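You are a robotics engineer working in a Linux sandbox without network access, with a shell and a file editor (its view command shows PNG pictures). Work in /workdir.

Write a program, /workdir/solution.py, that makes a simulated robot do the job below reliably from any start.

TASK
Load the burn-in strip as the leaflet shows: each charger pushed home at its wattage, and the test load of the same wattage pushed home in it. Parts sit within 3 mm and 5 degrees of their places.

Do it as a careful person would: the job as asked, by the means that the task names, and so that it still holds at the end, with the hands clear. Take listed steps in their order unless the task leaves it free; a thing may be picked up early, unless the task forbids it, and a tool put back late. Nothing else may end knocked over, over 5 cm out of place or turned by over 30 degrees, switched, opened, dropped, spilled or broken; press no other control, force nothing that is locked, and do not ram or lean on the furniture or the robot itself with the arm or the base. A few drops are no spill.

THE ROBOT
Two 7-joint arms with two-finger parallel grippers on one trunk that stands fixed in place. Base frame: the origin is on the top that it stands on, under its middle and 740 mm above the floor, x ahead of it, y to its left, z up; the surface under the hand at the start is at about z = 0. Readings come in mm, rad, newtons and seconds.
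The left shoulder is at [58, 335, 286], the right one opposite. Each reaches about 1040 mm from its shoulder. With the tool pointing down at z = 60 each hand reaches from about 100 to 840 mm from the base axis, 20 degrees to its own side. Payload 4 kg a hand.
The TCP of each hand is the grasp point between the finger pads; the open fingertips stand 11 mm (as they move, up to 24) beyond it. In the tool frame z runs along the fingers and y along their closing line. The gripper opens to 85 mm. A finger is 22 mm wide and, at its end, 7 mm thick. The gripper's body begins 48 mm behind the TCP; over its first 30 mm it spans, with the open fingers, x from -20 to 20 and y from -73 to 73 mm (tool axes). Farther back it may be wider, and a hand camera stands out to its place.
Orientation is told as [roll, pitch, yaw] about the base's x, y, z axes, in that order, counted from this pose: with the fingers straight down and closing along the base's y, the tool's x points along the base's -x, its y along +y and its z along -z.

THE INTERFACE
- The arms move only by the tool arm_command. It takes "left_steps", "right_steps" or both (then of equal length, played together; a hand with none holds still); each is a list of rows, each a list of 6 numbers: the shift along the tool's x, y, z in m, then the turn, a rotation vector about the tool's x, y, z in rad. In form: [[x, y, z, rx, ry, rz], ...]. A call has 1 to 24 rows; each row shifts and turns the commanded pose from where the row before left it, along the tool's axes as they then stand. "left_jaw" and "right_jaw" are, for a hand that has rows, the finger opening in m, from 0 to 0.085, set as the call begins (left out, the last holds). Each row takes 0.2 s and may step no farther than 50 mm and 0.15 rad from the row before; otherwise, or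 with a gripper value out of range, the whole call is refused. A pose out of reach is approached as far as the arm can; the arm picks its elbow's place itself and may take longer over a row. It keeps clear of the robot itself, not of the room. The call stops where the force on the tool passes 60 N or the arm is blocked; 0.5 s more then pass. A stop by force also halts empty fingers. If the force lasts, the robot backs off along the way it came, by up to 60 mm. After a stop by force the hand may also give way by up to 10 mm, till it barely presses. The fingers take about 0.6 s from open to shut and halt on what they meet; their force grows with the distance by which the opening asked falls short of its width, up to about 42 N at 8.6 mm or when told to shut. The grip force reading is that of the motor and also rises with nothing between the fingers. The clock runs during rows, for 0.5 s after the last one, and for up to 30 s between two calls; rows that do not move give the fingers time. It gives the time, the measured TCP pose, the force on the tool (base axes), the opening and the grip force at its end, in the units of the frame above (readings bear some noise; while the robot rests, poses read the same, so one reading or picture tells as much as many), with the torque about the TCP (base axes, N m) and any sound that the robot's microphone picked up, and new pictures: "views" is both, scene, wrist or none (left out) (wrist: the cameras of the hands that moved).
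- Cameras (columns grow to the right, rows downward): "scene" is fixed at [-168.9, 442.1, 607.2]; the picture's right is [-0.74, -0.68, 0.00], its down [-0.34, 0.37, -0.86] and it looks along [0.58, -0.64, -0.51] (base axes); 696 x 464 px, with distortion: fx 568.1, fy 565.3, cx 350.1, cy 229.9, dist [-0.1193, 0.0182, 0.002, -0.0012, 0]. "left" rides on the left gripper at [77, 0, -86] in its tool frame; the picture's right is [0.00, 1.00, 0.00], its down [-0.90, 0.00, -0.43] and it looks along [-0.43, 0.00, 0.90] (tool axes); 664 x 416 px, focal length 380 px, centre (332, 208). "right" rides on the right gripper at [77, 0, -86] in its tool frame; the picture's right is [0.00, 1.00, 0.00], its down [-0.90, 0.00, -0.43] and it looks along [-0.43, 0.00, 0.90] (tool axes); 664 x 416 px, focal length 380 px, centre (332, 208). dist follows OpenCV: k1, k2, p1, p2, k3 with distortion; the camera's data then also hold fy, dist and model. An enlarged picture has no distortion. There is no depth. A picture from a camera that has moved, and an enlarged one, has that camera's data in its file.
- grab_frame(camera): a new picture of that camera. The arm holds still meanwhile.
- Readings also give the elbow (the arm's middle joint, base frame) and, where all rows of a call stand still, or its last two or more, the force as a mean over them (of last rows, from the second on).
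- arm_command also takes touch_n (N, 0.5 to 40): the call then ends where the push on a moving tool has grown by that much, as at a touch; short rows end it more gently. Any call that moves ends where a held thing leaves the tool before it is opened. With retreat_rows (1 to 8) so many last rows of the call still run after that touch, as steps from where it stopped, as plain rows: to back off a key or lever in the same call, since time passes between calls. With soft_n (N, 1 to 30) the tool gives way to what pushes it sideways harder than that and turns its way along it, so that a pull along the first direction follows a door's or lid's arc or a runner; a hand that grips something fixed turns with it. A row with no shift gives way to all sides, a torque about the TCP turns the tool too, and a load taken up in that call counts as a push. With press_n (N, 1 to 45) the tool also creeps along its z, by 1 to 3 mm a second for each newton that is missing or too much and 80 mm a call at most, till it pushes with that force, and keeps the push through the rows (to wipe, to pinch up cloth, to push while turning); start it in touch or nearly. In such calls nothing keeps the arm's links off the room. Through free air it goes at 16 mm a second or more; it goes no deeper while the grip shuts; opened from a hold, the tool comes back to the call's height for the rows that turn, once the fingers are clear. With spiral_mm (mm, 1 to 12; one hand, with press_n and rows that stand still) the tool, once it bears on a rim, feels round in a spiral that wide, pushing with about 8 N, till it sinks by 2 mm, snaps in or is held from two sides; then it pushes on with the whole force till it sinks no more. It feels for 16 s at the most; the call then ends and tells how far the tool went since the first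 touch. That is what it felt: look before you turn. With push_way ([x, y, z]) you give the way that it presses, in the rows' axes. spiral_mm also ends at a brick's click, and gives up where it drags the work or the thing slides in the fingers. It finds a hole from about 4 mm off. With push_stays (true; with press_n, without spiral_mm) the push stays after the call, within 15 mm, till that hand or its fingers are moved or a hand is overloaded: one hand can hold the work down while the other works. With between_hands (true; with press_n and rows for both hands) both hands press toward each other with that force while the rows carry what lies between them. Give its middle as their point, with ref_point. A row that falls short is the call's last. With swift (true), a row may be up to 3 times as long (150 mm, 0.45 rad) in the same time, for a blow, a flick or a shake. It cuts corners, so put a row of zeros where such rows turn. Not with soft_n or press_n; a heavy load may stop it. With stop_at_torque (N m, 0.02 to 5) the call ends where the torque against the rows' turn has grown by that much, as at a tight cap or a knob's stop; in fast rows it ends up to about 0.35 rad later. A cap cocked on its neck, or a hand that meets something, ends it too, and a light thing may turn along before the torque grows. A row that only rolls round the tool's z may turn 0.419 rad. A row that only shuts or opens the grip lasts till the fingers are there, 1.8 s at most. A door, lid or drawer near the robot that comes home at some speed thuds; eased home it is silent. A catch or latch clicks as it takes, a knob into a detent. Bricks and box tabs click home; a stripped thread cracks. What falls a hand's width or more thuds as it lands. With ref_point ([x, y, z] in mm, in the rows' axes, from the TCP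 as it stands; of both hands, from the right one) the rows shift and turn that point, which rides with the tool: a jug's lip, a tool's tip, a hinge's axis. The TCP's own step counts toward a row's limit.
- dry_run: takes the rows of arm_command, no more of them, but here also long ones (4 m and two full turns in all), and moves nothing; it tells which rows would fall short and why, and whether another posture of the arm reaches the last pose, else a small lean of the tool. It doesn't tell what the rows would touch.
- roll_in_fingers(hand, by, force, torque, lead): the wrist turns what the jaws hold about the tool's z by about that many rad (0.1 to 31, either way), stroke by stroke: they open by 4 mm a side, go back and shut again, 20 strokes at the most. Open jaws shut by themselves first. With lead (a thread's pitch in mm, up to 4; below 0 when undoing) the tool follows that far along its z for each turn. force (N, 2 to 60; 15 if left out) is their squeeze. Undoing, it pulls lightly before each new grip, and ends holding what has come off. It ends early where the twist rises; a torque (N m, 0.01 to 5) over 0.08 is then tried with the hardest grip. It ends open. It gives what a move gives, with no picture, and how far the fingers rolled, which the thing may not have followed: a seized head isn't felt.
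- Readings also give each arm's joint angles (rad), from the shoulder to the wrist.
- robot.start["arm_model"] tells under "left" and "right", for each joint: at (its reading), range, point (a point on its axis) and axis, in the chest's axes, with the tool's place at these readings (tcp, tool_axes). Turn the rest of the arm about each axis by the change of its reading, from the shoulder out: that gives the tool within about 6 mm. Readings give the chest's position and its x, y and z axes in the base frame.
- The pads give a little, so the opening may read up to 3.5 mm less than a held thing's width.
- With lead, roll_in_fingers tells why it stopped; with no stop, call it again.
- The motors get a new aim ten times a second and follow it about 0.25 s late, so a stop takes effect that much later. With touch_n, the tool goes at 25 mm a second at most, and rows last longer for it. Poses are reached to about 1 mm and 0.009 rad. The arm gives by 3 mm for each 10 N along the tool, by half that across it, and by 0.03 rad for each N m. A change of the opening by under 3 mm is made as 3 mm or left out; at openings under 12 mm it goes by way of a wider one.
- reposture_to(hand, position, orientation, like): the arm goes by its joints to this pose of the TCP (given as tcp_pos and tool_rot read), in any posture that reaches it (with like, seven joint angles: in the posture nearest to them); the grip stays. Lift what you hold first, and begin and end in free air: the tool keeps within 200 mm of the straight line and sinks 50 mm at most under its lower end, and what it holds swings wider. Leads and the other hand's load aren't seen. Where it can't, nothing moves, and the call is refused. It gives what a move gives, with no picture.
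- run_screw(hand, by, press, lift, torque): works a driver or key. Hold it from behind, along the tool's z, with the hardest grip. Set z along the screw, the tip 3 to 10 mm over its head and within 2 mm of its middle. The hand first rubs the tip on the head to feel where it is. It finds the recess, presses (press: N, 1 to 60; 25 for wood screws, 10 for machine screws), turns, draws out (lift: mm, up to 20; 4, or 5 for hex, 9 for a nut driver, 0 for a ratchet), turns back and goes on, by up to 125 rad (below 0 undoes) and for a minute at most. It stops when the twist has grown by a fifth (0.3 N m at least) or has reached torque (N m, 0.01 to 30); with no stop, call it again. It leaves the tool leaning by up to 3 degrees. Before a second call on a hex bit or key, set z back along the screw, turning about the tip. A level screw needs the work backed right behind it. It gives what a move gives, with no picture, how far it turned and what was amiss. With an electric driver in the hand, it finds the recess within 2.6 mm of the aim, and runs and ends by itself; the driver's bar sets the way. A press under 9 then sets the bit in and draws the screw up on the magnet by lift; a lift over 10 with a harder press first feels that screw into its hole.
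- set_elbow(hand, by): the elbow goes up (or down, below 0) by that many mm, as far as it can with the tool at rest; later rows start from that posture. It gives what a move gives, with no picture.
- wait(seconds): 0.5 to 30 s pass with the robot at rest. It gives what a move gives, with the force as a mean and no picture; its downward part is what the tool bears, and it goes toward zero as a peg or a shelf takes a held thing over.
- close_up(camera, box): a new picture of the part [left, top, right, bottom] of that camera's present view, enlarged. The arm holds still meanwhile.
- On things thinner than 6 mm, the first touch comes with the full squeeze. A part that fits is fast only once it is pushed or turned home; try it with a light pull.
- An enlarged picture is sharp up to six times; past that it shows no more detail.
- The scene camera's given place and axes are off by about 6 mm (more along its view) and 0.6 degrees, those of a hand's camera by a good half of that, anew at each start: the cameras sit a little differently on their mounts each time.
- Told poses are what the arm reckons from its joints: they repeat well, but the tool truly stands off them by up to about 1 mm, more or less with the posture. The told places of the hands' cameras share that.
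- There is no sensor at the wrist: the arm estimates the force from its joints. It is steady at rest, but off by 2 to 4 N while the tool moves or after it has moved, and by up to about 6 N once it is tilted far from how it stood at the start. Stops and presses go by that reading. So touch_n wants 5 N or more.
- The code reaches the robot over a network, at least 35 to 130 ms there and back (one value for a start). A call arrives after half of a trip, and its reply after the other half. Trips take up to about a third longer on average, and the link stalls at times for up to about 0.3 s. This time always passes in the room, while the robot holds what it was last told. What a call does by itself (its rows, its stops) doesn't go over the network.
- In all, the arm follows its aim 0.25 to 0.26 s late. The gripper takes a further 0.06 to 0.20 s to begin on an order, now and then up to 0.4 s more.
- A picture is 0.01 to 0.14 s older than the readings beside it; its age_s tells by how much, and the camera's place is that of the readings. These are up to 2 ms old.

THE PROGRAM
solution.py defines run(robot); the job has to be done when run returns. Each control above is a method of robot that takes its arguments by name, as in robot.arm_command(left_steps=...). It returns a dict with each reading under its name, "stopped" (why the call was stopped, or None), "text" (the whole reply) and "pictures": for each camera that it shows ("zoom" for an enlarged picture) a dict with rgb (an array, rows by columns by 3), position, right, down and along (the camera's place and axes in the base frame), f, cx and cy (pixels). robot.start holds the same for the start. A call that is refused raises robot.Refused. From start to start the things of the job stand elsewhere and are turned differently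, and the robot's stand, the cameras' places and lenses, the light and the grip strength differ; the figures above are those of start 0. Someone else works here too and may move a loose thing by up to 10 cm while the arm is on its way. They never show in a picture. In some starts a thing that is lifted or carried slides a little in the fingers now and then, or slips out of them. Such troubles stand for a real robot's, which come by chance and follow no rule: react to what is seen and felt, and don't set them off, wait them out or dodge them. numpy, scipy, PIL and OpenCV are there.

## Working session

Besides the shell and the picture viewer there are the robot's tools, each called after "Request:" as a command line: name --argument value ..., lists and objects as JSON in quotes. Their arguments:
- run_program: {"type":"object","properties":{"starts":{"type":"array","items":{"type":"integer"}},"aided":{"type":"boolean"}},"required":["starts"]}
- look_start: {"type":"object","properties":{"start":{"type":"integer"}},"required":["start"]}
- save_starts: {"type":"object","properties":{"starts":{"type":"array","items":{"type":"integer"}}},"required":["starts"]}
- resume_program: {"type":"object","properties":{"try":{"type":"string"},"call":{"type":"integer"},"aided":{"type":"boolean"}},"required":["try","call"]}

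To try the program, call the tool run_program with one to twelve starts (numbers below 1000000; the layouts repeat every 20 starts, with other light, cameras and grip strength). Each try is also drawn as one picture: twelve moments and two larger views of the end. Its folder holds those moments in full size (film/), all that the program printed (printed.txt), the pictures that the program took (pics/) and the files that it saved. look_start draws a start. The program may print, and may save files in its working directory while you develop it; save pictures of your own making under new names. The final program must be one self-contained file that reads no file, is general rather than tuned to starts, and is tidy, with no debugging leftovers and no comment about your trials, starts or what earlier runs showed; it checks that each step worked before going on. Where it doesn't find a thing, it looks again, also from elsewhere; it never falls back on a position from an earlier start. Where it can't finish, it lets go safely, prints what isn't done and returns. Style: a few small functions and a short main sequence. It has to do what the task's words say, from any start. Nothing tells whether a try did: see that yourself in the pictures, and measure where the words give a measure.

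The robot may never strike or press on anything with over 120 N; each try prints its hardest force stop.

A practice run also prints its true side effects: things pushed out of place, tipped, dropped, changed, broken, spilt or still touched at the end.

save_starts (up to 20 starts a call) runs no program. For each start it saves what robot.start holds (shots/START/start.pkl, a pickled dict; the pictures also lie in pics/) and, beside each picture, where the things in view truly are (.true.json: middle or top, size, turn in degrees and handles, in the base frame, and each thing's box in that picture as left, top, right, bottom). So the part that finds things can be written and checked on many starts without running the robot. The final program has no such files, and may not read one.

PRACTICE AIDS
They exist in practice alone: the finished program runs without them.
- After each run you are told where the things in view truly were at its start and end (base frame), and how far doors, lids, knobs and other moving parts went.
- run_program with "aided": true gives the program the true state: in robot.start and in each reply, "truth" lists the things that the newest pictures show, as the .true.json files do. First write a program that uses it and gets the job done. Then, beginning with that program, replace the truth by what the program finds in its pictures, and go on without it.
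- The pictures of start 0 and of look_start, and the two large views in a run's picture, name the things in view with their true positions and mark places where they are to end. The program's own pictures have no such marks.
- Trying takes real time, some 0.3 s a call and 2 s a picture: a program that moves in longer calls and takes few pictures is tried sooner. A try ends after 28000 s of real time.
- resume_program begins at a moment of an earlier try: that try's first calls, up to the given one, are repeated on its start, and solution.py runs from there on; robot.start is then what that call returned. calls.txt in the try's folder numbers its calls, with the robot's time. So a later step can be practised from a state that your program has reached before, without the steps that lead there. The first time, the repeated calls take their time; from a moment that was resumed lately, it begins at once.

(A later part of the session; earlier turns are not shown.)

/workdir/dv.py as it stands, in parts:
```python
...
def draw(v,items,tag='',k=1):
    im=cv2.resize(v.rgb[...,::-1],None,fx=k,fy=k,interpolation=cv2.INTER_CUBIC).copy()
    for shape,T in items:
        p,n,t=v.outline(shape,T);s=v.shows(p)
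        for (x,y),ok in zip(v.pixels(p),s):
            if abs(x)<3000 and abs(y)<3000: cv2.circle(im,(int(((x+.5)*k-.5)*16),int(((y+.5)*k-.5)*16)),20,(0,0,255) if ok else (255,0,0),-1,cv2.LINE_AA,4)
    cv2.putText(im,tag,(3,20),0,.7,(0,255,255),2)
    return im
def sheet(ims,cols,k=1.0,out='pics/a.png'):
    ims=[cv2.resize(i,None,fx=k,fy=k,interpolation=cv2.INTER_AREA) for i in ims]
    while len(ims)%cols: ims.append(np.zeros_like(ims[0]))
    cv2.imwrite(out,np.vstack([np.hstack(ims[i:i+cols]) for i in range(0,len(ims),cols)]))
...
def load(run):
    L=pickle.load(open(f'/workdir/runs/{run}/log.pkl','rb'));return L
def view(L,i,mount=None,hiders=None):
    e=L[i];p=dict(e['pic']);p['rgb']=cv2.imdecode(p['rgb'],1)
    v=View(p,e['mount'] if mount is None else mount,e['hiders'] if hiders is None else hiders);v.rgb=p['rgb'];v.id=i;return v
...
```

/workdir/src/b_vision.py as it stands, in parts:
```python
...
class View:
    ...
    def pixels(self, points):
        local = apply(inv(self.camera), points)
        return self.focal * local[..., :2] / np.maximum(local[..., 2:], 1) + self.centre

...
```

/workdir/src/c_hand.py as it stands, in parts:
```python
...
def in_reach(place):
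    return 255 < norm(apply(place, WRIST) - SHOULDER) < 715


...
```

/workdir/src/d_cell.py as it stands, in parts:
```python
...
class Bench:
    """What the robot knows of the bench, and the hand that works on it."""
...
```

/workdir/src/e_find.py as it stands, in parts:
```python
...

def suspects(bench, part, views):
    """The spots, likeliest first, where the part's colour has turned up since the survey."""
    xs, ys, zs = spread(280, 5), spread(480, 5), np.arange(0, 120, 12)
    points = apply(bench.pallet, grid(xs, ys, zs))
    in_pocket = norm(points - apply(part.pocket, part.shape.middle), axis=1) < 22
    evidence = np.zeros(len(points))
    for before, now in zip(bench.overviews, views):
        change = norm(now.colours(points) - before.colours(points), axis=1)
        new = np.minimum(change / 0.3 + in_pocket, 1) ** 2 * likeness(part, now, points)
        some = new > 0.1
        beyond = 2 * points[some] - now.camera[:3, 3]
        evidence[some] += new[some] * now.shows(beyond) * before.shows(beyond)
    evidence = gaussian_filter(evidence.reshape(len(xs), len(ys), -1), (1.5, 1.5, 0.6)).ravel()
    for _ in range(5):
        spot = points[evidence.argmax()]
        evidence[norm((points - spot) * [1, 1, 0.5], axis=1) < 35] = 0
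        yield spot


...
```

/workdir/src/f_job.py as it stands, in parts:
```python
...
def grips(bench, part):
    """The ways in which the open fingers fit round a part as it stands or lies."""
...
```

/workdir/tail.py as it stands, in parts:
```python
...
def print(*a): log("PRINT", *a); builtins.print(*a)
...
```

Request:
run_program --starts '[0,6,13]' --aided true

```text
start 0: the program ran to its end; ended at 1623 s after 950 calls; force stops 0; side effects: none; picture: runs/013_start0/film.png
truly, at the start (base frame, mm): white charger middle [262.0, -55.0, 44.0], turned -90.0 degrees; gold test load middle [262.0, -254.0, 41.0], turned -90.0 degrees; black charger middle [262.0, 125.0, 44.0], turned -90.0 degrees; red test load middle [262.0, -422.0, 41.0], turned -90.0 degrees; blue charger middle [262.0, -115.0, 44.0], turned -90.0 degrees; silver test load middle [262.0, -198.0, 41.0], turned -90.0 degrees; pink charger middle [262.0, 5.0, 44.0], turned -90.0 degrees; purple test load middle [262.0, -366.0, 41.0], turned -90.0 degrees; green charger middle [262.0, 65.0, 44.0], turned -90.0 degrees; orange test load middle [262.0, -310.0, 41.0], turned -90.0 degrees; burn-in leaflet middle [588.0, -238.0, 133.0], turned -93.0 degrees; burn-in strip middle [388.0, -150.0, 33.0], turned -90.0 degrees; burn-in pallet middle [330.0, -150.0, 16.0], turned -90.0 degrees; blue t-shirt middle [306.0, 453.0, 44.0], its own corners (two of the hem, then the upper outer ends) [[213.0, 445.0, 3.0], [317.0, 471.0, 2.0], [226.0, 328.0, 12.0], [239.0, 512.0, 1.0]], the middle of its top edge [416.0, 422.0, 4.0], 12% lying open; parts bin middle [625.0, -600.0, 63.0], turned -90.0 degrees
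truly, at the end (base frame, mm): white charger middle [466.0, -66.0, 16.0], turned 1.0 degrees; gold test load middle [262.0, -254.0, 41.0], turned -90.0 degrees; black charger middle [397.0, -90.0, 67.0], turned -90.0 degrees; red test load middle [296.0, -65.0, 20.0], turned -180.0 degrees; blue charger middle [397.0, -150.0, 67.0], turned -90.0 degrees; silver test load middle [397.0, -149.0, 113.0], turned -90.0 degrees; pink charger middle [370.0, -382.0, 27.0], turned -180.0 degrees; purple test load middle [262.0, -366.0, 41.0], turned -90.0 degrees; green charger middle [329.0, -96.0, 28.0], turned 11.0 degrees; orange test load middle [262.0, -310.0, 41.0], turned -90.0 degrees; blue t-shirt middle [306.0, 453.0, 44.0], its own corners (two of the hem, then the upper outer ends) [[213.0, 445.0, 3.0], [317.0, 471.0, 2.0], [226.0, 328.0, 12.0], [239.0, 512.0, 1.0]], the middle of its top edge [416.0, 422.0, 4.0], 12% lying open; burn-in strip middle [389.0, -150.0, 33.0], turned -90.0 degrees; burn-in pallet middle [330.0, -150.0, 16.0], turned -90.0 degrees; burn-in leaflet middle [588.0, -238.0, 133.0], turned -93.0 degrees
12 W white charger: practice drop
12 W white charger: the fingers have no room to take it
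12 W white charger: the fingers did not close on it
12 W white charger: the fingers have no room to take it
12 W white charger: it is not to be found
12 W white charger: the fingers have no room to take it
12 W white charger: it is not to be found
20 W black charger: practice drop
20 W red test load: practice drop
20 W red test load: the fingers have no room to take it
20 W red test load: the fingers have no room to take it
20 W red test load: the fingers have no room to take it
20 W red test load: the fingers have no room to take it
20 W red test load: the fingers have no room to take it
30 W blue charger: practice drop
30 W silver test load: practice drop
30 W silver test load: it is not to be found
45 W pink charger: practice drop
45 W pink charger: the fingers did not close on it
65 W green charger: practice drop
65 W green charger: the fingers have no room to take it
65 W green charger: the fingers have no room to take it
65 W green charger: it is not to be found
65 W green charger: the fingers have no room to take it
65 W green charger: the fingers have no room to take it
65 W green charger: the fingers have no room to take it
Not done: 12 W white charger, 12 W gold test load, 20 W red test load, 45 W pink charger, 45 W purple test load, 65 W green charger, 65 W orange test load

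start 6: the program ran to its end; ended at 1846 s after 1045 calls; force stops 0; side effects: none; picture: runs/013_start6/film.png
truly, at the start (base frame, mm): white charger middle [212.0, -155.0, 44.0], turned -90.0 degrees; gold test load middle [212.0, -354.0, 41.0], turned -90.0 degrees; black charger middle [212.0, 25.0, 44.0], turned -90.0 degrees; red test load middle [212.0, -522.0, 41.0], turned -90.0 degrees; blue charger middle [212.0, -215.0, 44.0], turned -90.0 degrees; silver test load middle [212.0, -298.0, 41.0], turned -90.0 degrees; pink charger middle [212.0, -95.0, 44.0], turned -90.0 degrees; purple test load middle [212.0, -466.0, 41.0], turned -90.0 degrees; green charger middle [212.0, -35.0, 44.0], turned -90.0 degrees; orange test load middle [212.0, -410.0, 41.0], turned -90.0 degrees; burn-in leaflet middle [517.0, -195.0, 133.0], turned -90.0 degrees; burn-in strip middle [338.0, -250.0, 33.0], turned -90.0 degrees; parts bin middle [575.0, -700.0, 63.0], turned -90.0 degrees; burn-in pallet middle [280.0, -250.0, 16.0], turned -90.0 degrees
truly, at the end (base frame, mm): white charger middle [347.0, -129.0, 67.0], turned 90.0 degrees; gold test load middle [347.0, -129.0, 113.0], turned -90.0 degrees; black charger middle [347.0, -189.0, 67.0], turned -90.0 degrees; red test load middle [347.0, -189.0, 113.0], turned -90.0 degrees; blue charger middle [347.0, -249.0, 67.0], turned -90.0 degrees; silver test load middle [409.0, -283.0, 12.0], turned 88.0 degrees; pink charger middle [264.0, -99.0, 28.0], turned -73.0 degrees; purple test load middle [213.0, -466.0, 41.0], turned -90.0 degrees; green charger middle [347.0, -369.0, 67.0], turned 90.0 degrees; orange test load middle [262.0, -407.0, 38.0], turned -89.0 degrees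; burn-in strip middle [339.0, -249.0, 33.0], turned -90.0 degrees; blue t-shirt middle [257.0, 353.0, 44.0], its own corners (two of the hem, then the upper outer ends) [[163.0, 345.0, 3.0], [267.0, 371.0, 2.0], [176.0, 228.0, 12.0], [189.0, 412.0, 1.0]], the middle of its top edge [366.0, 321.0, 4.0], 12% lying open; burn-in pallet middle [280.0, -250.0, 16.0], turned -90.0 degrees; burn-in leaflet middle [518.0, -196.0, 133.0], turned -90.0 degrees
12 W white charger: practice drop
12 W gold test load: practice drop
20 W black charger: practice drop
20 W red test load: practice drop
30 W blue charger: practice drop
30 W silver test load: practice drop
30 W silver test load: it is not where it was
30 W silver test load: it is not to be found
30 W silver test load: the fingers met something on the way down
30 W silver test load: the fingers met something on the way down
30 W silver test load: it is not to be found
30 W silver test load: it is not to be found
30 W silver test load: the fingers did not close on it
45 W pink charger: practice drop
45 W pink charger: the fingers have no room to take it
45 W pink charger: the fingers have no room to take it
45 W pink charger: the fingers have no room to take it
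45 W pink charger: the fingers have no room to take it
45 W pink charger: the fingers have no room to take it
65 W green charger: practice drop
65 W orange test load: practice drop
65 W orange test load: the arm did not reach its pose
65 W orange test load: the arm did not reach its pose
65 W orange test load: the arm did not reach its pose
65 W orange test load: the arm did not reach its pose
65 W orange test load: the arm did not reach its pose
65 W orange test load: the arm did not reach its pose
65 W orange test load: the arm did not reach its pose
65 W orange test load: the arm did not reach its pose
65 W orange test load: the arm did not reach its pose
65 W orange test load: the arm did not reach its pose
65 W orange test load: the arm did not reach its pose
Not done: 30 W silver test load, 45 W pink charger, 45 W purple test load, 65 W orange test load

start 13: the program crashed; ended at 2029 s after 1180 calls; force stops 0; side effects: load purple is still touched; picture: runs/013_start13/film.png
truly, at the start (base frame, mm): white charger middle [262.0, -105.0, 44.0], turned -90.0 degrees; gold test load middle [262.0, -304.0, 41.0], turned -90.0 degrees; black charger middle [262.0, 75.0, 44.0], turned -90.0 degrees; red test load middle [262.0, -472.0, 41.0], turned -90.0 degrees; blue charger middle [262.0, -165.0, 44.0], turned -90.0 degrees; silver test load middle [262.0, -248.0, 41.0], turned -90.0 degrees; pink charger middle [262.0, -45.0, 44.0], turned -90.0 degrees; purple test load middle [262.0, -416.0, 41.0], turned -90.0 degrees; green charger middle [262.0, 15.0, 44.0], turned -90.0 degrees; orange test load middle [262.0, -360.0, 41.0], turned -90.0 degrees; burn-in leaflet middle [596.0, -180.0, 133.0], turned -98.0 degrees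; parts bin middle [625.0, -650.0, 63.0], turned -90.0 degrees; burn-in strip middle [388.0, -200.0, 33.0], turned -90.0 degrees; burn-in pallet middle [330.0, -200.0, 16.0], turned -90.0 degrees; blue t-shirt middle [307.0, 403.0, 44.0], its own corners (two of the hem, then the upper outer ends) [[213.0, 395.0, 3.0], [317.0, 421.0, 2.0], [226.0, 278.0, 12.0], [239.0, 462.0, 1.0]], the middle of its top edge [416.0, 372.0, 4.0], 12% lying open
truly, at the end (base frame, mm): red test load middle [263.0, -472.0, 41.0], turned -90.0 degrees; silver test load middle [310.0, -237.0, 20.0], turned -132.0 degrees; pink charger middle [397.0, -259.0, 67.0], turned -90.0 degrees; purple test load middle [370.0, -432.0, 53.0], turned -180.0 degrees; orange test load middle [262.0, -360.0, 41.0], turned -90.0 degrees; burn-in strip middle [389.0, -200.0, 33.0], turned -90.0 degrees; burn-in pallet middle [330.0, -200.0, 16.0], turned -90.0 degrees; blue t-shirt middle [307.0, 403.0, 44.0], its own corners (two of the hem, then the upper outer ends) [[213.0, 395.0, 3.0], [317.0, 421.0, 2.0], [226.0, 278.0, 12.0], [239.0, 462.0, 1.0]], the middle of its top edge [416.0, 372.0, 4.0], 12% lying open; burn-in leaflet middle [596.0, -180.0, 133.0], turned -98.0 degrees
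ke it
30 W silver test load: the fingers have no room to take it
30 W silver test load: the fingers have no room to take it
45 W pink charger: practice drop
45 W purple test load: practice drop
45 W purple test load: it is not where it was
45 W purple test load: it is not where it was
Traceback (most recent call last):
  File "solution.py", line 1101, in run
    try: _run(_Spy(robot))
         ~~~~^^^^^^^^^^^^^
  File "solution.py", line 1010, in run
    fit(bench, load)
    ~~~^^^^^^^^^^^^^
  File "solution.py", line 1097, in fit
    _S["part"] = part.name; _S["bench"] = bench; log("=====", part.name); return _fit(bench, part)
                                                                                 ~~~~^^^^^^^^^^^^^
  File "solution.py", line 995, in fit
    move_part(bench, part)
    ~~~~~~~~~^^^^^^^^^^^^^
  File "solution.py", line 946, in move_part
    held, goal = enter(bench, part, held, seat)
                 ~~~~~^^^^^^^^^^^^^^^^^^^^^^^^^
  File "solution.py", line 903, in enter
    travel(bench, raised(bench.strip @ seat @ inv(held), part.plug + CLEARANCE), part, held)
    ~~~~~~^^^^^^^^^^^^^^^^^^^^^^^^^^^^^^^^^^^^^^^^^^^^^^^^^^^^^^^^^^^^^^^^^^^^^^^^^^^^^^^^^^
  File "solution.py", line 1110, in travel
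    if part is None or part.name in _dropped: return _travel(bench, goal, part, held)
                                                     ~~~~~~~^^^^^^^^^^^^^^^^^^^^^^^^^
  File "solution.py", line 548, in travel
    hand.follow([*path, end])
    ~~~~~~~~~~~^^^^^^^^^^^^^^
  File "solution.py", line 407, in follow
    return any(self.command(rows[k:k + 24], **options) for k in range(0, len(rows), 24))
  File "solution.py", line 407, in <genexpr>
    return any(self.command(rows[k:k + 24], **options) for k in range(0, len(rows), 24))
               ~~~~~~~~~~~~^^^^^^^^^^^^^^^^^^^^^^^^^^^
  File "solution.py", line 395, in command
    reply = self.robot.arm_command(**{self.side + "_steps": rows}, **options)
  File "solution.py", line 1031, in wrapped
    r = getattr(s.r, name)(**k)
Refused: row 11 steps farther than a row can; nothing moved
```

```bash
cd /workdir && cat > summ.py <<'EOF'
import sys,re
for run in sys.argv[1:]:
    print('##',run); seen=0; cur=''
    for l in open(f'/workdir/runs/{run}/out.txt'):
        t=l.split()[0]; b=re.sub(r' +',' ',l[7:].strip()).replace('[ ','[')
        if b.startswith('====='):
            if cur: print(cur[:int(620)])
            cur=t+' '+b.split()[3]+':'
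        elif b.startswith('DROP'): cur+=' drop'+re.sub(r'\.\d*','',b[b.index('['):])
        elif b.startswith('EXAMINE'):
            m=re.search(r'\] (\d\.\d\d) (\[.*?\]) axis (\[.*?\])',b); tr=re.search(r"'centre': (\[.*?\]).*?'tilt': (\d+)",b)
            cur+=' x'+m[1]
            if float(m[1])>.6: cur+=re.sub(r'\.\d*','',m[2])+'z%.1f'%float(m[3][1:-1].split()[2])+('T'+tr[1].replace('.0','').replace(',','')+tr[2] if tr else 'T?')
        elif b.startswith('PLAN'):
            v=[list(map(float,x.split())) for x in re.findall(r'\[(.*?)\]',b)]
            cur+=' P(w%s c%s %d>%d%s)'%(b.split(' w ')[1].split()[0][:2],b.split('cover ')[1][1:4],*[round(57.3*(x[3]**2+x[4]**2)**.5) for x in v],' down' if v[1][2]<75 else '')
        elif b.startswith('LOWER_IN'): cur+=' in' if 'True' in b else ' miss'
        elif b.startswith('PUSH'): cur+=' push'+('+' if b.split()[1]=='True' else '-')+('s' if b.split()[3]=='True' else '')
        elif b.startswith('PRINT') and 'practice' not in b: cur+=' !'+' '.join(b.split(': ')[-1].split()[-4:])
        elif b.startswith('END'): cur+=' '+b
    print(cur[:700])
EOF
python3 summ.py 013_start0 013_start6 013_start13
```

```text
## 013_start0
27.6 white: P(w32 c.48 0>0) drop[368 -29 117 ] x0.61[464 -56 15]z0.1T[465 -58 16]90 !room to take it x0.74[465 -57 16]z-0.0T[465 -58 16]90 P(w58 c.16 0>0 down) !not close on it x0.67[466 -64 16]z0.0T[466 -66 16]90 !room to take it x0.59 x0.00 x0.00 x0.00 x0.40 !not to be found x0.66[466 -66 15]z-0.1T[466 -66 16]90 !room to take it x0.57 x0.00 x0.00 x0.36 x0.00 !not to be found x0.72[466 -65 15]z-0.0T[466 -66 16]90
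413.5 black: P(w32 c.48 0>0) drop[261 125 92 ] x0.00 x0.00 x0.00 x0.00 x0.79[262 126 43]z1.0T[262 126 44]0 P(w32 c.48 1>1) in push+s
569.3 red: P(w24 c.76 10>10) drop[313 -116 82] x0.74[300 -69 19]z0.0T[300 -70 20]90 !room to take it x0.72[300 -69 19]z0.0T[300 -70 20]90 !room to take it x0.73[300 -69 19]z0.0T[300 -70 20]90 !room to take it x0.75[300 -69 19 ]z0.0T[300 -70 20]90 !room to take it x0.76[300 -69 19]z0.0T[300 -70 20]90 !room to take it x0.77[300 -69 19 ]z0.0T[300 -70 20]90
782.7 blue: P(w32 c.48 0>0) drop[263 -114 93 ] x0.89[263 -115 44]z1.0T[263 -116 44]0 P(w32 c.48 0>0) in push+s
878.6 silver: P(w24 c.80 0>0) drop[262 -197 82] x0.00 x0.41 x0.00 x0.00 x0.41 !not to be found x0.00 x0.77[270 -198 48]z1.0T[269 -199 50]0 P(w24 c.80 1>0) in push+s
1074.9 pink: P(w32 c.48 0>0) drop[314 -47 92 ] x0.90[316 -111 27]z0.0T[316 -112 27]90 P(w58 c.21 10>10 down) !not close on it x0.89[316 -105 26]z0.0T[316 -106 27]90 P(w58 c.30 0>0 down) P(w32 c.45 0>0 down) P(w32 c.45 0>0 down) P(w32 c.45 0>0 down) P(w32 c.45 0>0 down) P(w32 c.45 0>0 down) P(w32 c.45 0>0 down) P(w32 c.45 0>0 down)
1338.2 green: P(w32 c.48 0>0) drop[316 -102 104] x0.85[330 -96 28]z-0.0T[329 -96 28]90 !room to take it x0.84[330 -95 28 ]z0.0T[329 -96 28]90 !room to take it x0.00 x0.41 x0.38 x0.43 x0.00 !not to be found x0.84[330 -95 27]z0.0T[329 -96 28]90 !room to take it x0.83[330 -95 27]z-0.0T[329 -96 28]90 !room to take it x0.83[330 -95 28]z0.0T[329 -96 28]90 !room to take it !W orange test load END real 1725 s
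## 013_start6
36.5 white: P(w32 c.45 10>10) drop[318 -129 116] x0.82[417 -182 32]z-0.9T[418 -182 33]152 P(w32 c.34 20>42 down) P(w32 c.44 65>25) in push- push+s
184.6 gold: P(w24 c.77 20>20) drop[261 -269 82] x0.86[261 -267 37]z1.0T[261 -267 38]0 P(w24 c.76 10>10) in push+s
277.6 black: P(w32 c.48 0>0) drop[263 -135 105 ] x0.00 x0.80[261 -140 40]z1.0T[262 -141 41]0 P(w32 c.24 0>1) in push- push+s
400.9 red: P(w24 c.76 10>10) drop[262 -244 82] x0.86[263 -240 36 ]z1.0T[263 -241 38]0 P(w24 c.76 10>10) in push+s
497.1 blue: P(w32 c.48 20>20) drop[264 -249 118] x0.84[279 -250 41]z1.0T[280 -251 41]0 P(w32 c.24 0>0) in push- push+s
616.7 silver: P(w24 c.77 20>20) drop[211 -297 82] x0.80[211 -296 40]z1.0T[212 -297 41]0 P(w24 c.77 20>19) in push- !not where it was x0.59 x0.00 x0.00 x0.00 x0.00 !not to be found x0.61[409 -276 -1]z1.0T[409 -280 12]90 P(w24 c.24 10>14) !on the way down x0.62[410 -276 -1]z1.0T[409 -280 12]90 P(w24 c.24 10>14) !on the way down x0.58 x0.00 x0.00 x0.00 x0.00 !not to be found x0.58 x0.00 x0.00 x0.00 x0.00 !not to be found x0.71[408 -280 11]z0.0T[409 -280 12]90 P(w51 c.30 1>0 down) !not close on it
1154.0 pink: P(w32 c.48 0>0) drop[238 -95 104 ] x0.87[263 -98 27]z0.0T[264 -99 28]90 !room to take it x0.82[263 -99 27]z0.0T[264 -99 28]90 !room to take it x0.84[263 -98 28]z-0.0T[264 -99 28]90 !room to take it x0.84[263 -98 28]z-0.0T[264 -99 28]90 !room to take it x0.84[263 -98 28]z-0.0T[264 -99 28]90 !room to take it x0.79[263 -98 28]z-0.0T[264 -99 28]90
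1363.6 green: P(w32 c.48 0>0) drop[212 -35 93 ] x0.83[212 -36 44]z1.0T[213 -36 44]0 P(w32 c.48 0>1) in push+s
1467.7 orange: P(w24 c.65 20>20) drop[261 -409 82] !not reach its pose !not reach its pose !not reach its pose !not reach its pose !not reach its pose !not reach its pose !not reach its pose !not reach its pose !not reach its pose !not reach its pose !not reach its pose !W orange test load END real 2099 s
## 013_start13
35.9 white: P(w32 c.48 0>0) drop[369 -80 117 ] x0.87[373 31 26]z0.0T[373 32 27]90 P(w32 c.41 32>57) miss miss miss miss miss miss miss miss miss miss miss miss in push- push+s
340.6 gold: P(w24 c.76 10>10) drop[313 -77 119] x0.90[322 -78 37]z1.0T[322 -79 38]0 P(w24 c.80 0>0) in push+s
429.8 black: P(w32 c.48 0>0) drop[396 -140 116] !not reach its pose x0.00 x0.00 x0.46 x0.00 x0.52 !not to be found x0.00 x0.00 x0.00 x0.00 x0.00 !not to be found x0.00 x0.45 x0.00 x0.49 x0.00 !not to be found x0.48 x0.00 x0.00 x0.53 x0.36 !not to be found x0.00 x0.00 x0.00 x0.52 x0.00 !not to be found x0.00 x0.40 x0.00 x0.49 x0.00 !not to be found x0.00 x0.45 x0.00 x0.00 x0.00 !not to be found x0.00 x0.60 x0.45 x0.46 x0.00 !not to be found x0.00 x0.00 x0.48 x0.77[405 -139 78]z0.9T[406 -139 78]20 P(w32 c.48 21>0) !on the way down
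1318.0 blue: P(w32 c.48 0>0) drop[316 -165 93 ] x0.90[315 -171 41 ]z1.0T[315 -171 41]0 P(w32 c.24 0>0) in push- push+s
1433.2 silver: P(w24 c.76 10>10) drop[370 -199 154] x0.72[309 -237 19]z0.0T[310 -237 20]90 !room to take it x0.72[310 -237 18]z-0.1T[310 -237 20]90 !room to take it x0.69[310 -237 19]z-0.0T[310 -237 20]90 !room to take it x0.70[310 -237 17]z-0.1T[310 -237 20]90 !room to take it x0.71[310 -237 18]z-0.1T[310 -237 20]90 !room to take it x0.70[310 -236 19]z0.0T[310 -237 20]90
1656.0 pink: P(w32 c.48 0>0) drop[316 -44 98 ] x0.86[315 -45 41]z1.0T[316 -45 41]0 P(w32 c.24 0>0) in push- push+s
1764.6 purple: P(w24 c.76 10>10) drop[313 -259 113] x0.77[304 -311 23]z0.0T[305 -311 24]90 P(w51 c.90 2>0 down) P(w14 c.47 65>25) in push- !not where it was x0.81[397 -231 108]z-0.0T[397 -231 108]91 P(w14 c.60 45>45) in push- !not where it was x0.65[401 -444 20]z-0.0T[401 -444 20]90 P(w24 c.56 0>1 down) P(w24 c.26 65>25) END real 2612 s
```

```bash
cd /workdir && cat >> dv.py <<'EOF'
class FakeHand:
    opening=85
    def can_visit(s,places): return all(in_reach(p) for p in places)
def bench_of(e):
    st=e['state'];b=Bench(FakeHand());b.strip,b.pallet=st['strip'],st['pallet']
    for p,q in zip(b.parts,st['parts']): p.__dict__.update(q)
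    return b,[q for q in b.parts if q.name==e['part']][0]
EOF
python3 - <<'EOF'
from dv import *
ims=[]
for run,name,k in (('013_start0','white',1),('013_start0','red',0),('013_start0','green',0),('013_start6','pink',0),('013_start13','silver',0),('013_start6','silver',-1),('013_start0','pink',0),('013_start13','black',-1),('013_start6','white',0)):
    L=load(run)
    e=[e for e in L if e['kind']=='examine' and name in e['part'] and e['score']>.6][k]
    b,p=bench_of(e);p.place=e['place'];p.lost=False
    ims.append(draw(view(L,e['views'][1]),[(p.shape,p.place)],run[4:]+name))
    print(run,name,p.place[:3,:3].T.round(2).tolist(),len(list(grips(b,p))))
sheet(ims,3,0.66)
EOF
```

```text
013_start0 white [[-0.0, 0.0, 1.0], [1.0, 0.02, 0.0], [-0.02, 1.0, -0.0]] 4
013_start0 red [[-0.01, -0.02, 1.0], [0.98, -0.18, 0.01], [0.18, 0.98, 0.02]] 0
013_start0 green [[-0.01, -0.0, 1.0], [0.98, 0.19, 0.01], [-0.19, 0.98, -0.0]] 0
013_start6 pink [[-0.0, -0.0, 1.0], [0.29, -0.96, -0.0], [0.96, 0.29, 0.0]] 0
013_start13 silver [[-0.03, 0.02, 1.0], [-0.67, -0.74, -0.0], [0.74, -0.67, 0.04]] 0
013_start6 silver [[1.0, -0.04, -0.0], [-0.0, 0.02, -1.0], [0.04, 1.0, 0.02]] 6
013_start0 pink [[1.0, -0.04, -0.0], [0.0, 0.0, 1.0], [-0.04, -1.0, 0.0]] 22
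013_start13 black [[-0.93, -0.0, 0.36], [0.0, -1.0, -0.0], [0.36, -0.0, 0.93]] 38
013_start6 white [[0.01, -1.0, -0.0], [-0.89, -0.02, 0.46], [-0.46, -0.0, -0.89]] 10
```

View /workdir/pics/a.png

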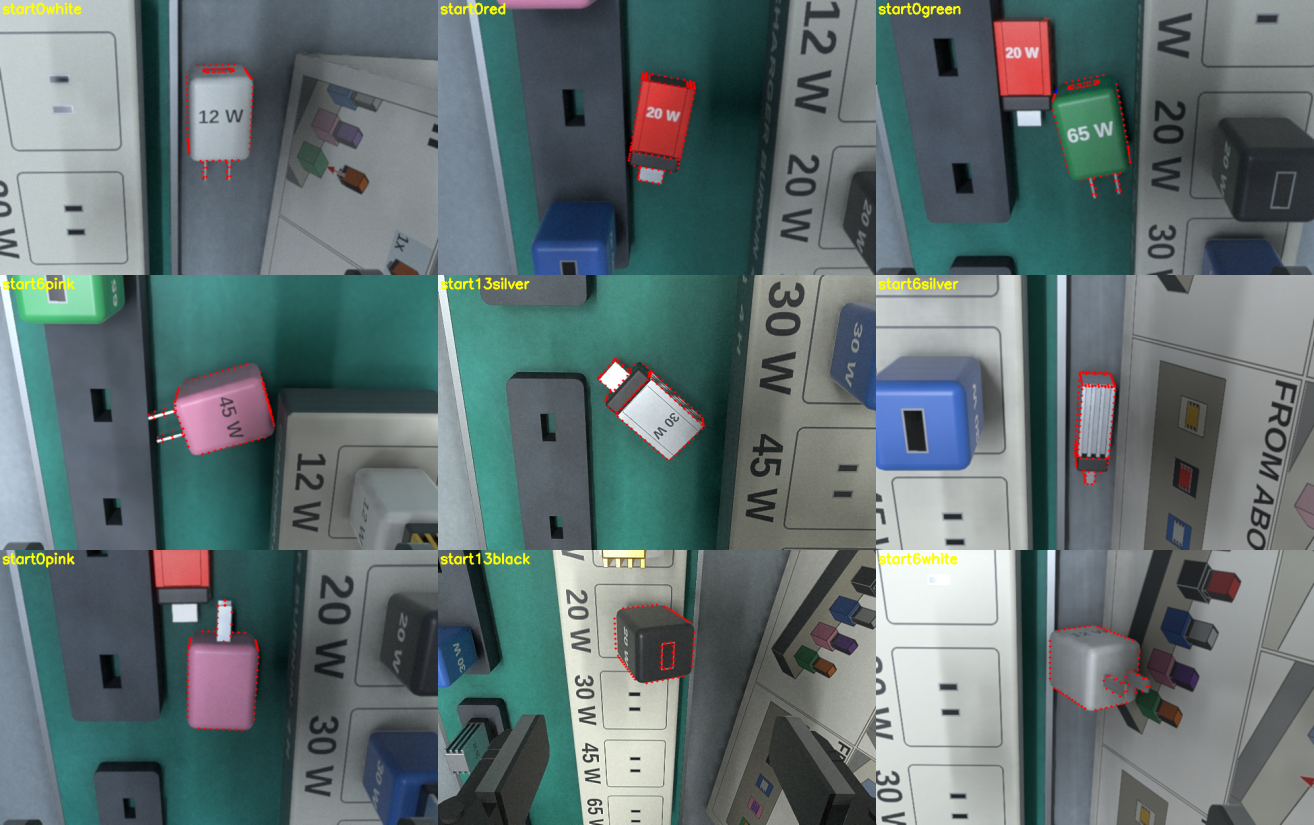

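```bash
cd /workdir && awk '$1>=1485 && $1<=1530' runs/013_start6/out.txt | sed -E 's/ +/ /g' | cut -c1-250 | head -9; grep -m2 -h "short" runs/013_start6/out.txt | cut -c1-260; echo; awk '/===== 45 W purple/{f=1} f' runs/013_start13/out.txt | awk '/PLAN.*w 14/{n++} n==1' | grep -vE "match|refine|TRACK|take_views|travel" | sed -E 's/ j \[[^]]*\] e \[[^]]*\]//; s/ +/ /g' | cut -c1-130 | sed -n '8,36p'; echo; awk '/===== 30 W silver/{f=1} f' runs/013_start6/out.txt | awk '/TOUCH_BES/{n++} n==1' | sed -E 's/ j \[[^]]*\] e \[[^]]*\]//; s/ +/ /g' | cut -c1-130 | head -30 | grep -v -E "refine|TRACK"
```

```text
1487.1 cmd let_go r 8 [ 264. -390.2 190.1] [ 0. -0.35 -3.13] F [-0.3 -0.5 -0.2] 32.9 j [-2.4 -0.6 -1.7 2.1 -0.4 1.3 0.9] e [ 223. -155. 632.]
1488.7 cmd set_jaw r 2 [ 264. -390.3 189.9] [ 0. -0.35 3.14] F [-0.1 -1.2 -0.4] 85.1 j [-2.4 -0.6 -1.7 2.1 -0.4 1.3 0.9] e [ 224. -155. 632.]
1494.1 cmd travel r 24 [ 259.8 -106.4 276.7] [ 0. 0. -0.26] F [ 1.3 -1.1 0.9] 85.1 j [-1.6 -0.1 -2.3 1.9 -0. 1.2 2.2] e [ 45. -302. 706.]
1495.3 cmd travel r 3 [ 259.5 -102. 333.9] [ 0. 0. -0.2] F [ 0.5 -0.7 0.4] 85.1 j [-1.6 -0. -2.3 1.8 -0. 1.4 2.2] e [ 44. -323. 707.]
1496.3 cmd travel r 2 [ 259.5 -100.4 331.2] [ 0. 0. -0.2] F [ 0.1 -0.4 1. ] 85.1 j [-1.6 -0. -2.3 1.8 -0. 1.4 2.2] e [ 44. -320. 706.]
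1499.4 cmd travel r 12 [ 259.6 -401.7 333.3] [ 0. -0. -0.2] F [0.9 0.5 0.6] 85.1 j [-1.8 0.6 -2.2 2. 0.5 1.6 2.4] e [ -15. -556. 633.]
1504.7 cmd travel r 23 [ 340.5 -400.9 331.7] [ 0. -0. 3.14] F [-0.1 -0.6 0.6] 85.1 j [-2.5 0. -2.2 1.8 0. 1.4 0.3] e [ 43. -324. 707.]
1507.6 cmd travel r 11 [ 338.7 -100.1 332.3] [-0. 0. 3.14] F [ 0.2 -2.6 0.6] 85.1 j [-2. -0.2 -2.6 1.6 -0.1 1.4 -0.5] e [ 75. -262. 701.]
1507.6 match locate_strip STRIP views [494, 495, 496, 497] 0.77 [ 337.9 -249.7 54. 0.2 -0.2 -1. ] 2.4s
 400.9   dry right hand would fall short: row 2, 3, 4 (row 2: joint 1, 7 at its end (1 is at the shoulder); short by 142.0 mm and 0.611 rad; another posture of the
 400.9   dry right hand would fall short: row 3 (row 3: joint 1 at its end (1 is at the shoulder); short by 44.0 mm and 0.017 rad; another posture of the arm reach

1851.3 cmd touch_beside r 5 [ 397.1 -255.5 150.3] [ 0. -0.42 -1.57] F [0.5 1.9 3.2] 14.8
1853.7 cmd touch_beside r 11 [ 398. -255.4 142.2] [ 0. -0.42 -1.57] F [0.7 2.1 3.4] 14.8 stopped in row 9 (right hand): the force 
1853.7 POSE_IN_HAND moved [ 1.77 -0.22 -0.46] [ 0.07 5.95 -0.45]
1853.7 TOUCH_BESIDE refit [-0.08 1.75 1.43] tip [ 0.75 -3.12 0. ] host [ 0.46 -1.18 -0.78]
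1855.0 cmd enter r 2 [ 397.9 -255.5 145.9] [ 0. -0.42 -1.57] F [1.1 2. 0.6] 14.8
1856.2 cmd enter r 3 [ 396.9 -247.2 147.7] [ 0. -0.53 -1.58] F [ 1.4 -0.4 1.5] 14.8
1857.1 cmd lower_in r 2 [ 396.9 -247.3 145.3] [ 0. -0.53 -1.58] F [1.3 0.7 2.5] 14.8
1858.1 cmd lower_in r 2 [ 397.6 -247.1 143.8] [ 0. -0.53 -1.58] F [0.8 0.7 2.8] 14.8
1859.0 cmd lower_in r 2 [ 397.9 -246.9 142.3] [ 0. -0.53 -1.58] F [1. 1.1 3.2] 14.8
1860.0 cmd lower_in r 2 [ 397.3 -247.1 140.6] [ 0. -0.53 -1.58] F [1.1 1.8 2.8] 14.8
1861.0 cmd lower_in r 2 [ 397.5 -247.1 140.1] [ 0. -0.53 -1.58] F [0.9 1.9 6.6] 14.8
1861.9 cmd lower_in r 2 [ 397.6 -247. 140.1] [ 0. -0.54 -1.58] F [ 0.1 2. 10.1] 14.8
1862.9 cmd lower_in r 2 [ 397.4 -247.1 139.8] [ 0. -0.54 -1.58] F [ 0.6 2.4 14. ] 14.8
1862.9 LOWER_IN True [ 0.13 -0.13 -1.21] F 14.0
1863.8 cmd push r 2 [ 397.5 -247. 139.6] [ 0. -0.54 -1.58] F [-1.1 1.9 18.6] 14.8
1864.8 cmd push r 2 [ 397.5 -246.9 139.6] [ 0. -0.55 -1.58] F [-1.6 1.9 20.9] 14.8
1865.8 cmd push r 2 [ 397.5 -246.8 139.5] [ 0. -0.55 -1.58] F [-2. 1.8 25.2] 14.8
1866.8 cmd push r 2 [ 397.2 -246.8 139.3] [ 0. -0.55 -1.58] F [-2. 1.8 30. ] 14.8
1867.8 cmd push r 2 [ 397.3 -246.4 139.4] [ 0. -0.55 -1.58] F [-3.6 3.1 34. ] 14.8
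1868.7 cmd push r 2 [ 397.1 -244.7 136.9] [ 0. -0.55 -1.58] F [-3.2 4.2 32.8] 14.8
1869.7 cmd push r 2 [ 397. -243.5 134.6] [ 0. -0.55 -1.58] F [-2.7 5.5 33. ] 14.8
1870.7 cmd push r 2 [ 397.2 -242.4 132.8] [ 0. -0.54 -1.58] F [-4. 7.4 33.3] 14.8
1871.6 cmd push r 2 [ 396.9 -241.7 130.2] [ 0.01 -0.54 -1.58] F [-2.4 8.6 32.5] 14.8
1872.7 cmd push r 2 [ 397. -241.4 129.7] [ 0.01 -0.54 -1.58] F [-3.4 9. 35.1] 14.8
1873.8 cmd push r 2 [ 397.2 -242.3 129.9] [ 0. -0.53 -1.58] F [-1.4 9. 14.2] 14.8
1873.8 PUSH False snap False over bottom -0.2
1875.4 cmd set_jaw r 2 [ 397.1 -242.3 130.1] [ 0. -0.53 -1.58] F [0.5 0.5 2.5] 30.8
1876.8 cmd release r 4 [ 397.6 -247.6 169.7] [ 0. -0.53 -1.58] F [-0.2 1.7 1. ] 30.8
1876.8 PRINT 45 W purple test load: it is not where it was

 692.7 TOUCH_BESIDE refit [-1.42 0.02 3.49] tip [24.4 -0.97 0. ] host [ 1.26 0.13 -0.08]
 694.1 cmd enter r 2 [ 356.5 -250.6 145.3] [-0. 0.33 0. ] F [ 0.2 -0.6 0.7] 23.9
 695.4 cmd enter r 4 [ 347.4 -248.9 149.6] [0. 0.68 0. ] F [ 0.5 -0.4 -0.2] 23.9
 696.4 cmd lower_in r 2 [ 348.9 -249.2 148.5] [0. 0.68 0. ] F [-0.2 -1.4 0.3] 23.9
 697.4 cmd lower_in r 2 [ 348.1 -250. 146. ] [0. 0.68 0. ] F [1.7 0. 1.2] 23.9
 698.4 cmd lower_in r 2 [ 349.1 -249.3 145. ] [0. 0.68 0. ] F [-0.8 -0.1 1.3] 23.9
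 699.4 cmd lower_in r 2 [ 348.4 -249.8 143.3] [0. 0.68 0. ] F [-0.3 -0.3 1.2] 23.9
 700.4 cmd lower_in r 2 [ 348.5 -249.7 141.3] [0. 0.68 0. ] F [0.1 1. 0.7] 23.9
 701.4 cmd lower_in r 2 [ 348.9 -249.8 139.8] [0. 0.68 0. ] F [-0.4 1.1 -0.7] 23.9
 701.4 LOWER_IN True [ 0.21 -0.32 -3.99] F -0.7
 702.4 cmd push r 2 [ 348.9 -249.7 138.5] [ 0. 0.68 -0. ] F [-0.1 1.1 2.3] 23.9
 703.3 cmd push r 2 [ 349.1 -249.6 138.4] [ 0. 0.69 -0. ] F [-0.6 0.7 8.5] 23.9
 704.3 cmd push r 2 [ 349.3 -249.5 138.4] [-0. 0.69 -0. ] F [-0.8 0.4 13.7] 23.9
 705.3 cmd push r 2 [ 349.4 -249.4 138.3] [-0. 0.69 -0. ] F [-0.9 0. 18.9] 23.9
 706.3 cmd push r 2 [ 349.7 -249.5 138.4] [-0. 0.7 0. ] F [-0.9 -0.3 23.9] 23.9
 707.3 cmd push r 2 [ 349.8 -249.4 138.4] [-0. 0.7 0. ] F [-0.9 -0.6 28.8] 23.9
 708.3 cmd push r 2 [ 350.2 -249.3 138.1] [0. 0.7 0. ] F [-0.5 -0.7 30.6] 23.9
 709.3 cmd push r 2 [ 351.4 -249. 136.4] [-0. 0.7 0. ] F [ 1.5 -0.7 32.8] 23.9
 710.3 cmd push r 2 [ 352.2 -249. 134.4] [-0. 0.7 0. ] F [ 3.6 -1.2 33.2] 23.9
 711.2 cmd push r 2 [ 353. -249. 132.7] [-0. 0.69 0. ] F [ 6.1 -0.4 34.1] 23.9
 712.4 cmd push r 2 [ 351.4 -248.8 132.6] [-0. 0.69 0. ] F [ 3.4 0.9 11.5] 23.9
 712.4 PUSH False snap False over bottom -0.2
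 714.0 cmd set_jaw r 2 [ 351.5 -248.6 132.6] [-0. 0.69 0. ] F [ 0.4 -0.4 0.6] 40.9
 715.4 cmd release r 4 [ 349.2 -249.1 174.1] [-0. 0.68 -0. ] F [ 0. -0.4 0.9] 40.9
 715.4 match sight LOAD views [226] 0.52 [ 340.3 -249.4 88.5 0.5 -0.2 0.9] 0.1s
 715.4 PRINT 30 W silver test load: it is not where it was
 717.1 cmd let_go r 3 [ 349.6 -249.8 189.9] [-0. 0.69 0. ] F [ 0.2 1.2 -0.5] 40.9
 718.9 cmd set_jaw r 2 [ 349.7 -249.8 189.9] [-0. 0.69 0. ] F [ 0.2 1.2 -0.4] 85.1
```

```bash
cd /workdir && cat > t5.py <<'EOF'
from dv import *
ims=[]
for run,name in (('013_start0','black'),('013_start13','black'),('013_start0','silver')):
    L=load(run)
    e=[e for e in L if e['kind']=='suspects' and name in e['part']][0]
    b,p=bench_of(e);m=e['state']['mount'];b.overviews=[view(L,i,m) for i in e['before']];vs=[view(L,i) for i in e['views']]
    S=np.array(list(suspects(b,p,vs)));print(S.round().tolist(),e['truth'] and e['truth'][0]['centre'],np.exp(p.shade))
    for v,o in ((vs[0],b.overviews[0]),(vs[3],b.overviews[3])):
        im=draw(v,[],name)
        for k,(x,y) in enumerate(v.pixels(S)): cv2.putText(im,str(k),(int(x)-5,int(y)+5),0,.7,(0,0,255),2)
        ims.append(im)
sheet(ims,2,0.85)
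EOF
python3 t5.py
```

```text
[[270.0, -55.0, 72.0], [260.0, -70.0, 12.0], [460.0, -90.0, 12.0], [275.0, -30.0, 24.0], [260.0, 130.0, 60.0]] [262.0, 126.0, 44.0] [103.1   108.387 116.674]
[[265.0, -310.0, 36.0], [270.0, -100.0, 60.0], [410.0, -125.0, 60.0], [410.0, -145.0, 120.0], [265.0, -125.0, 12.0]] [406.0, -139.0, 78.0] [114.868 117.98  119.787]
[[385.0, -75.0, 12.0], [371.0, -195.0, 120.0], [366.0, -170.0, 72.0], [401.0, -185.0, 84.0], [346.0, -150.0, 120.0]] [269.0, -199.0, 50.0] [196.595 211.003 228.915]
```

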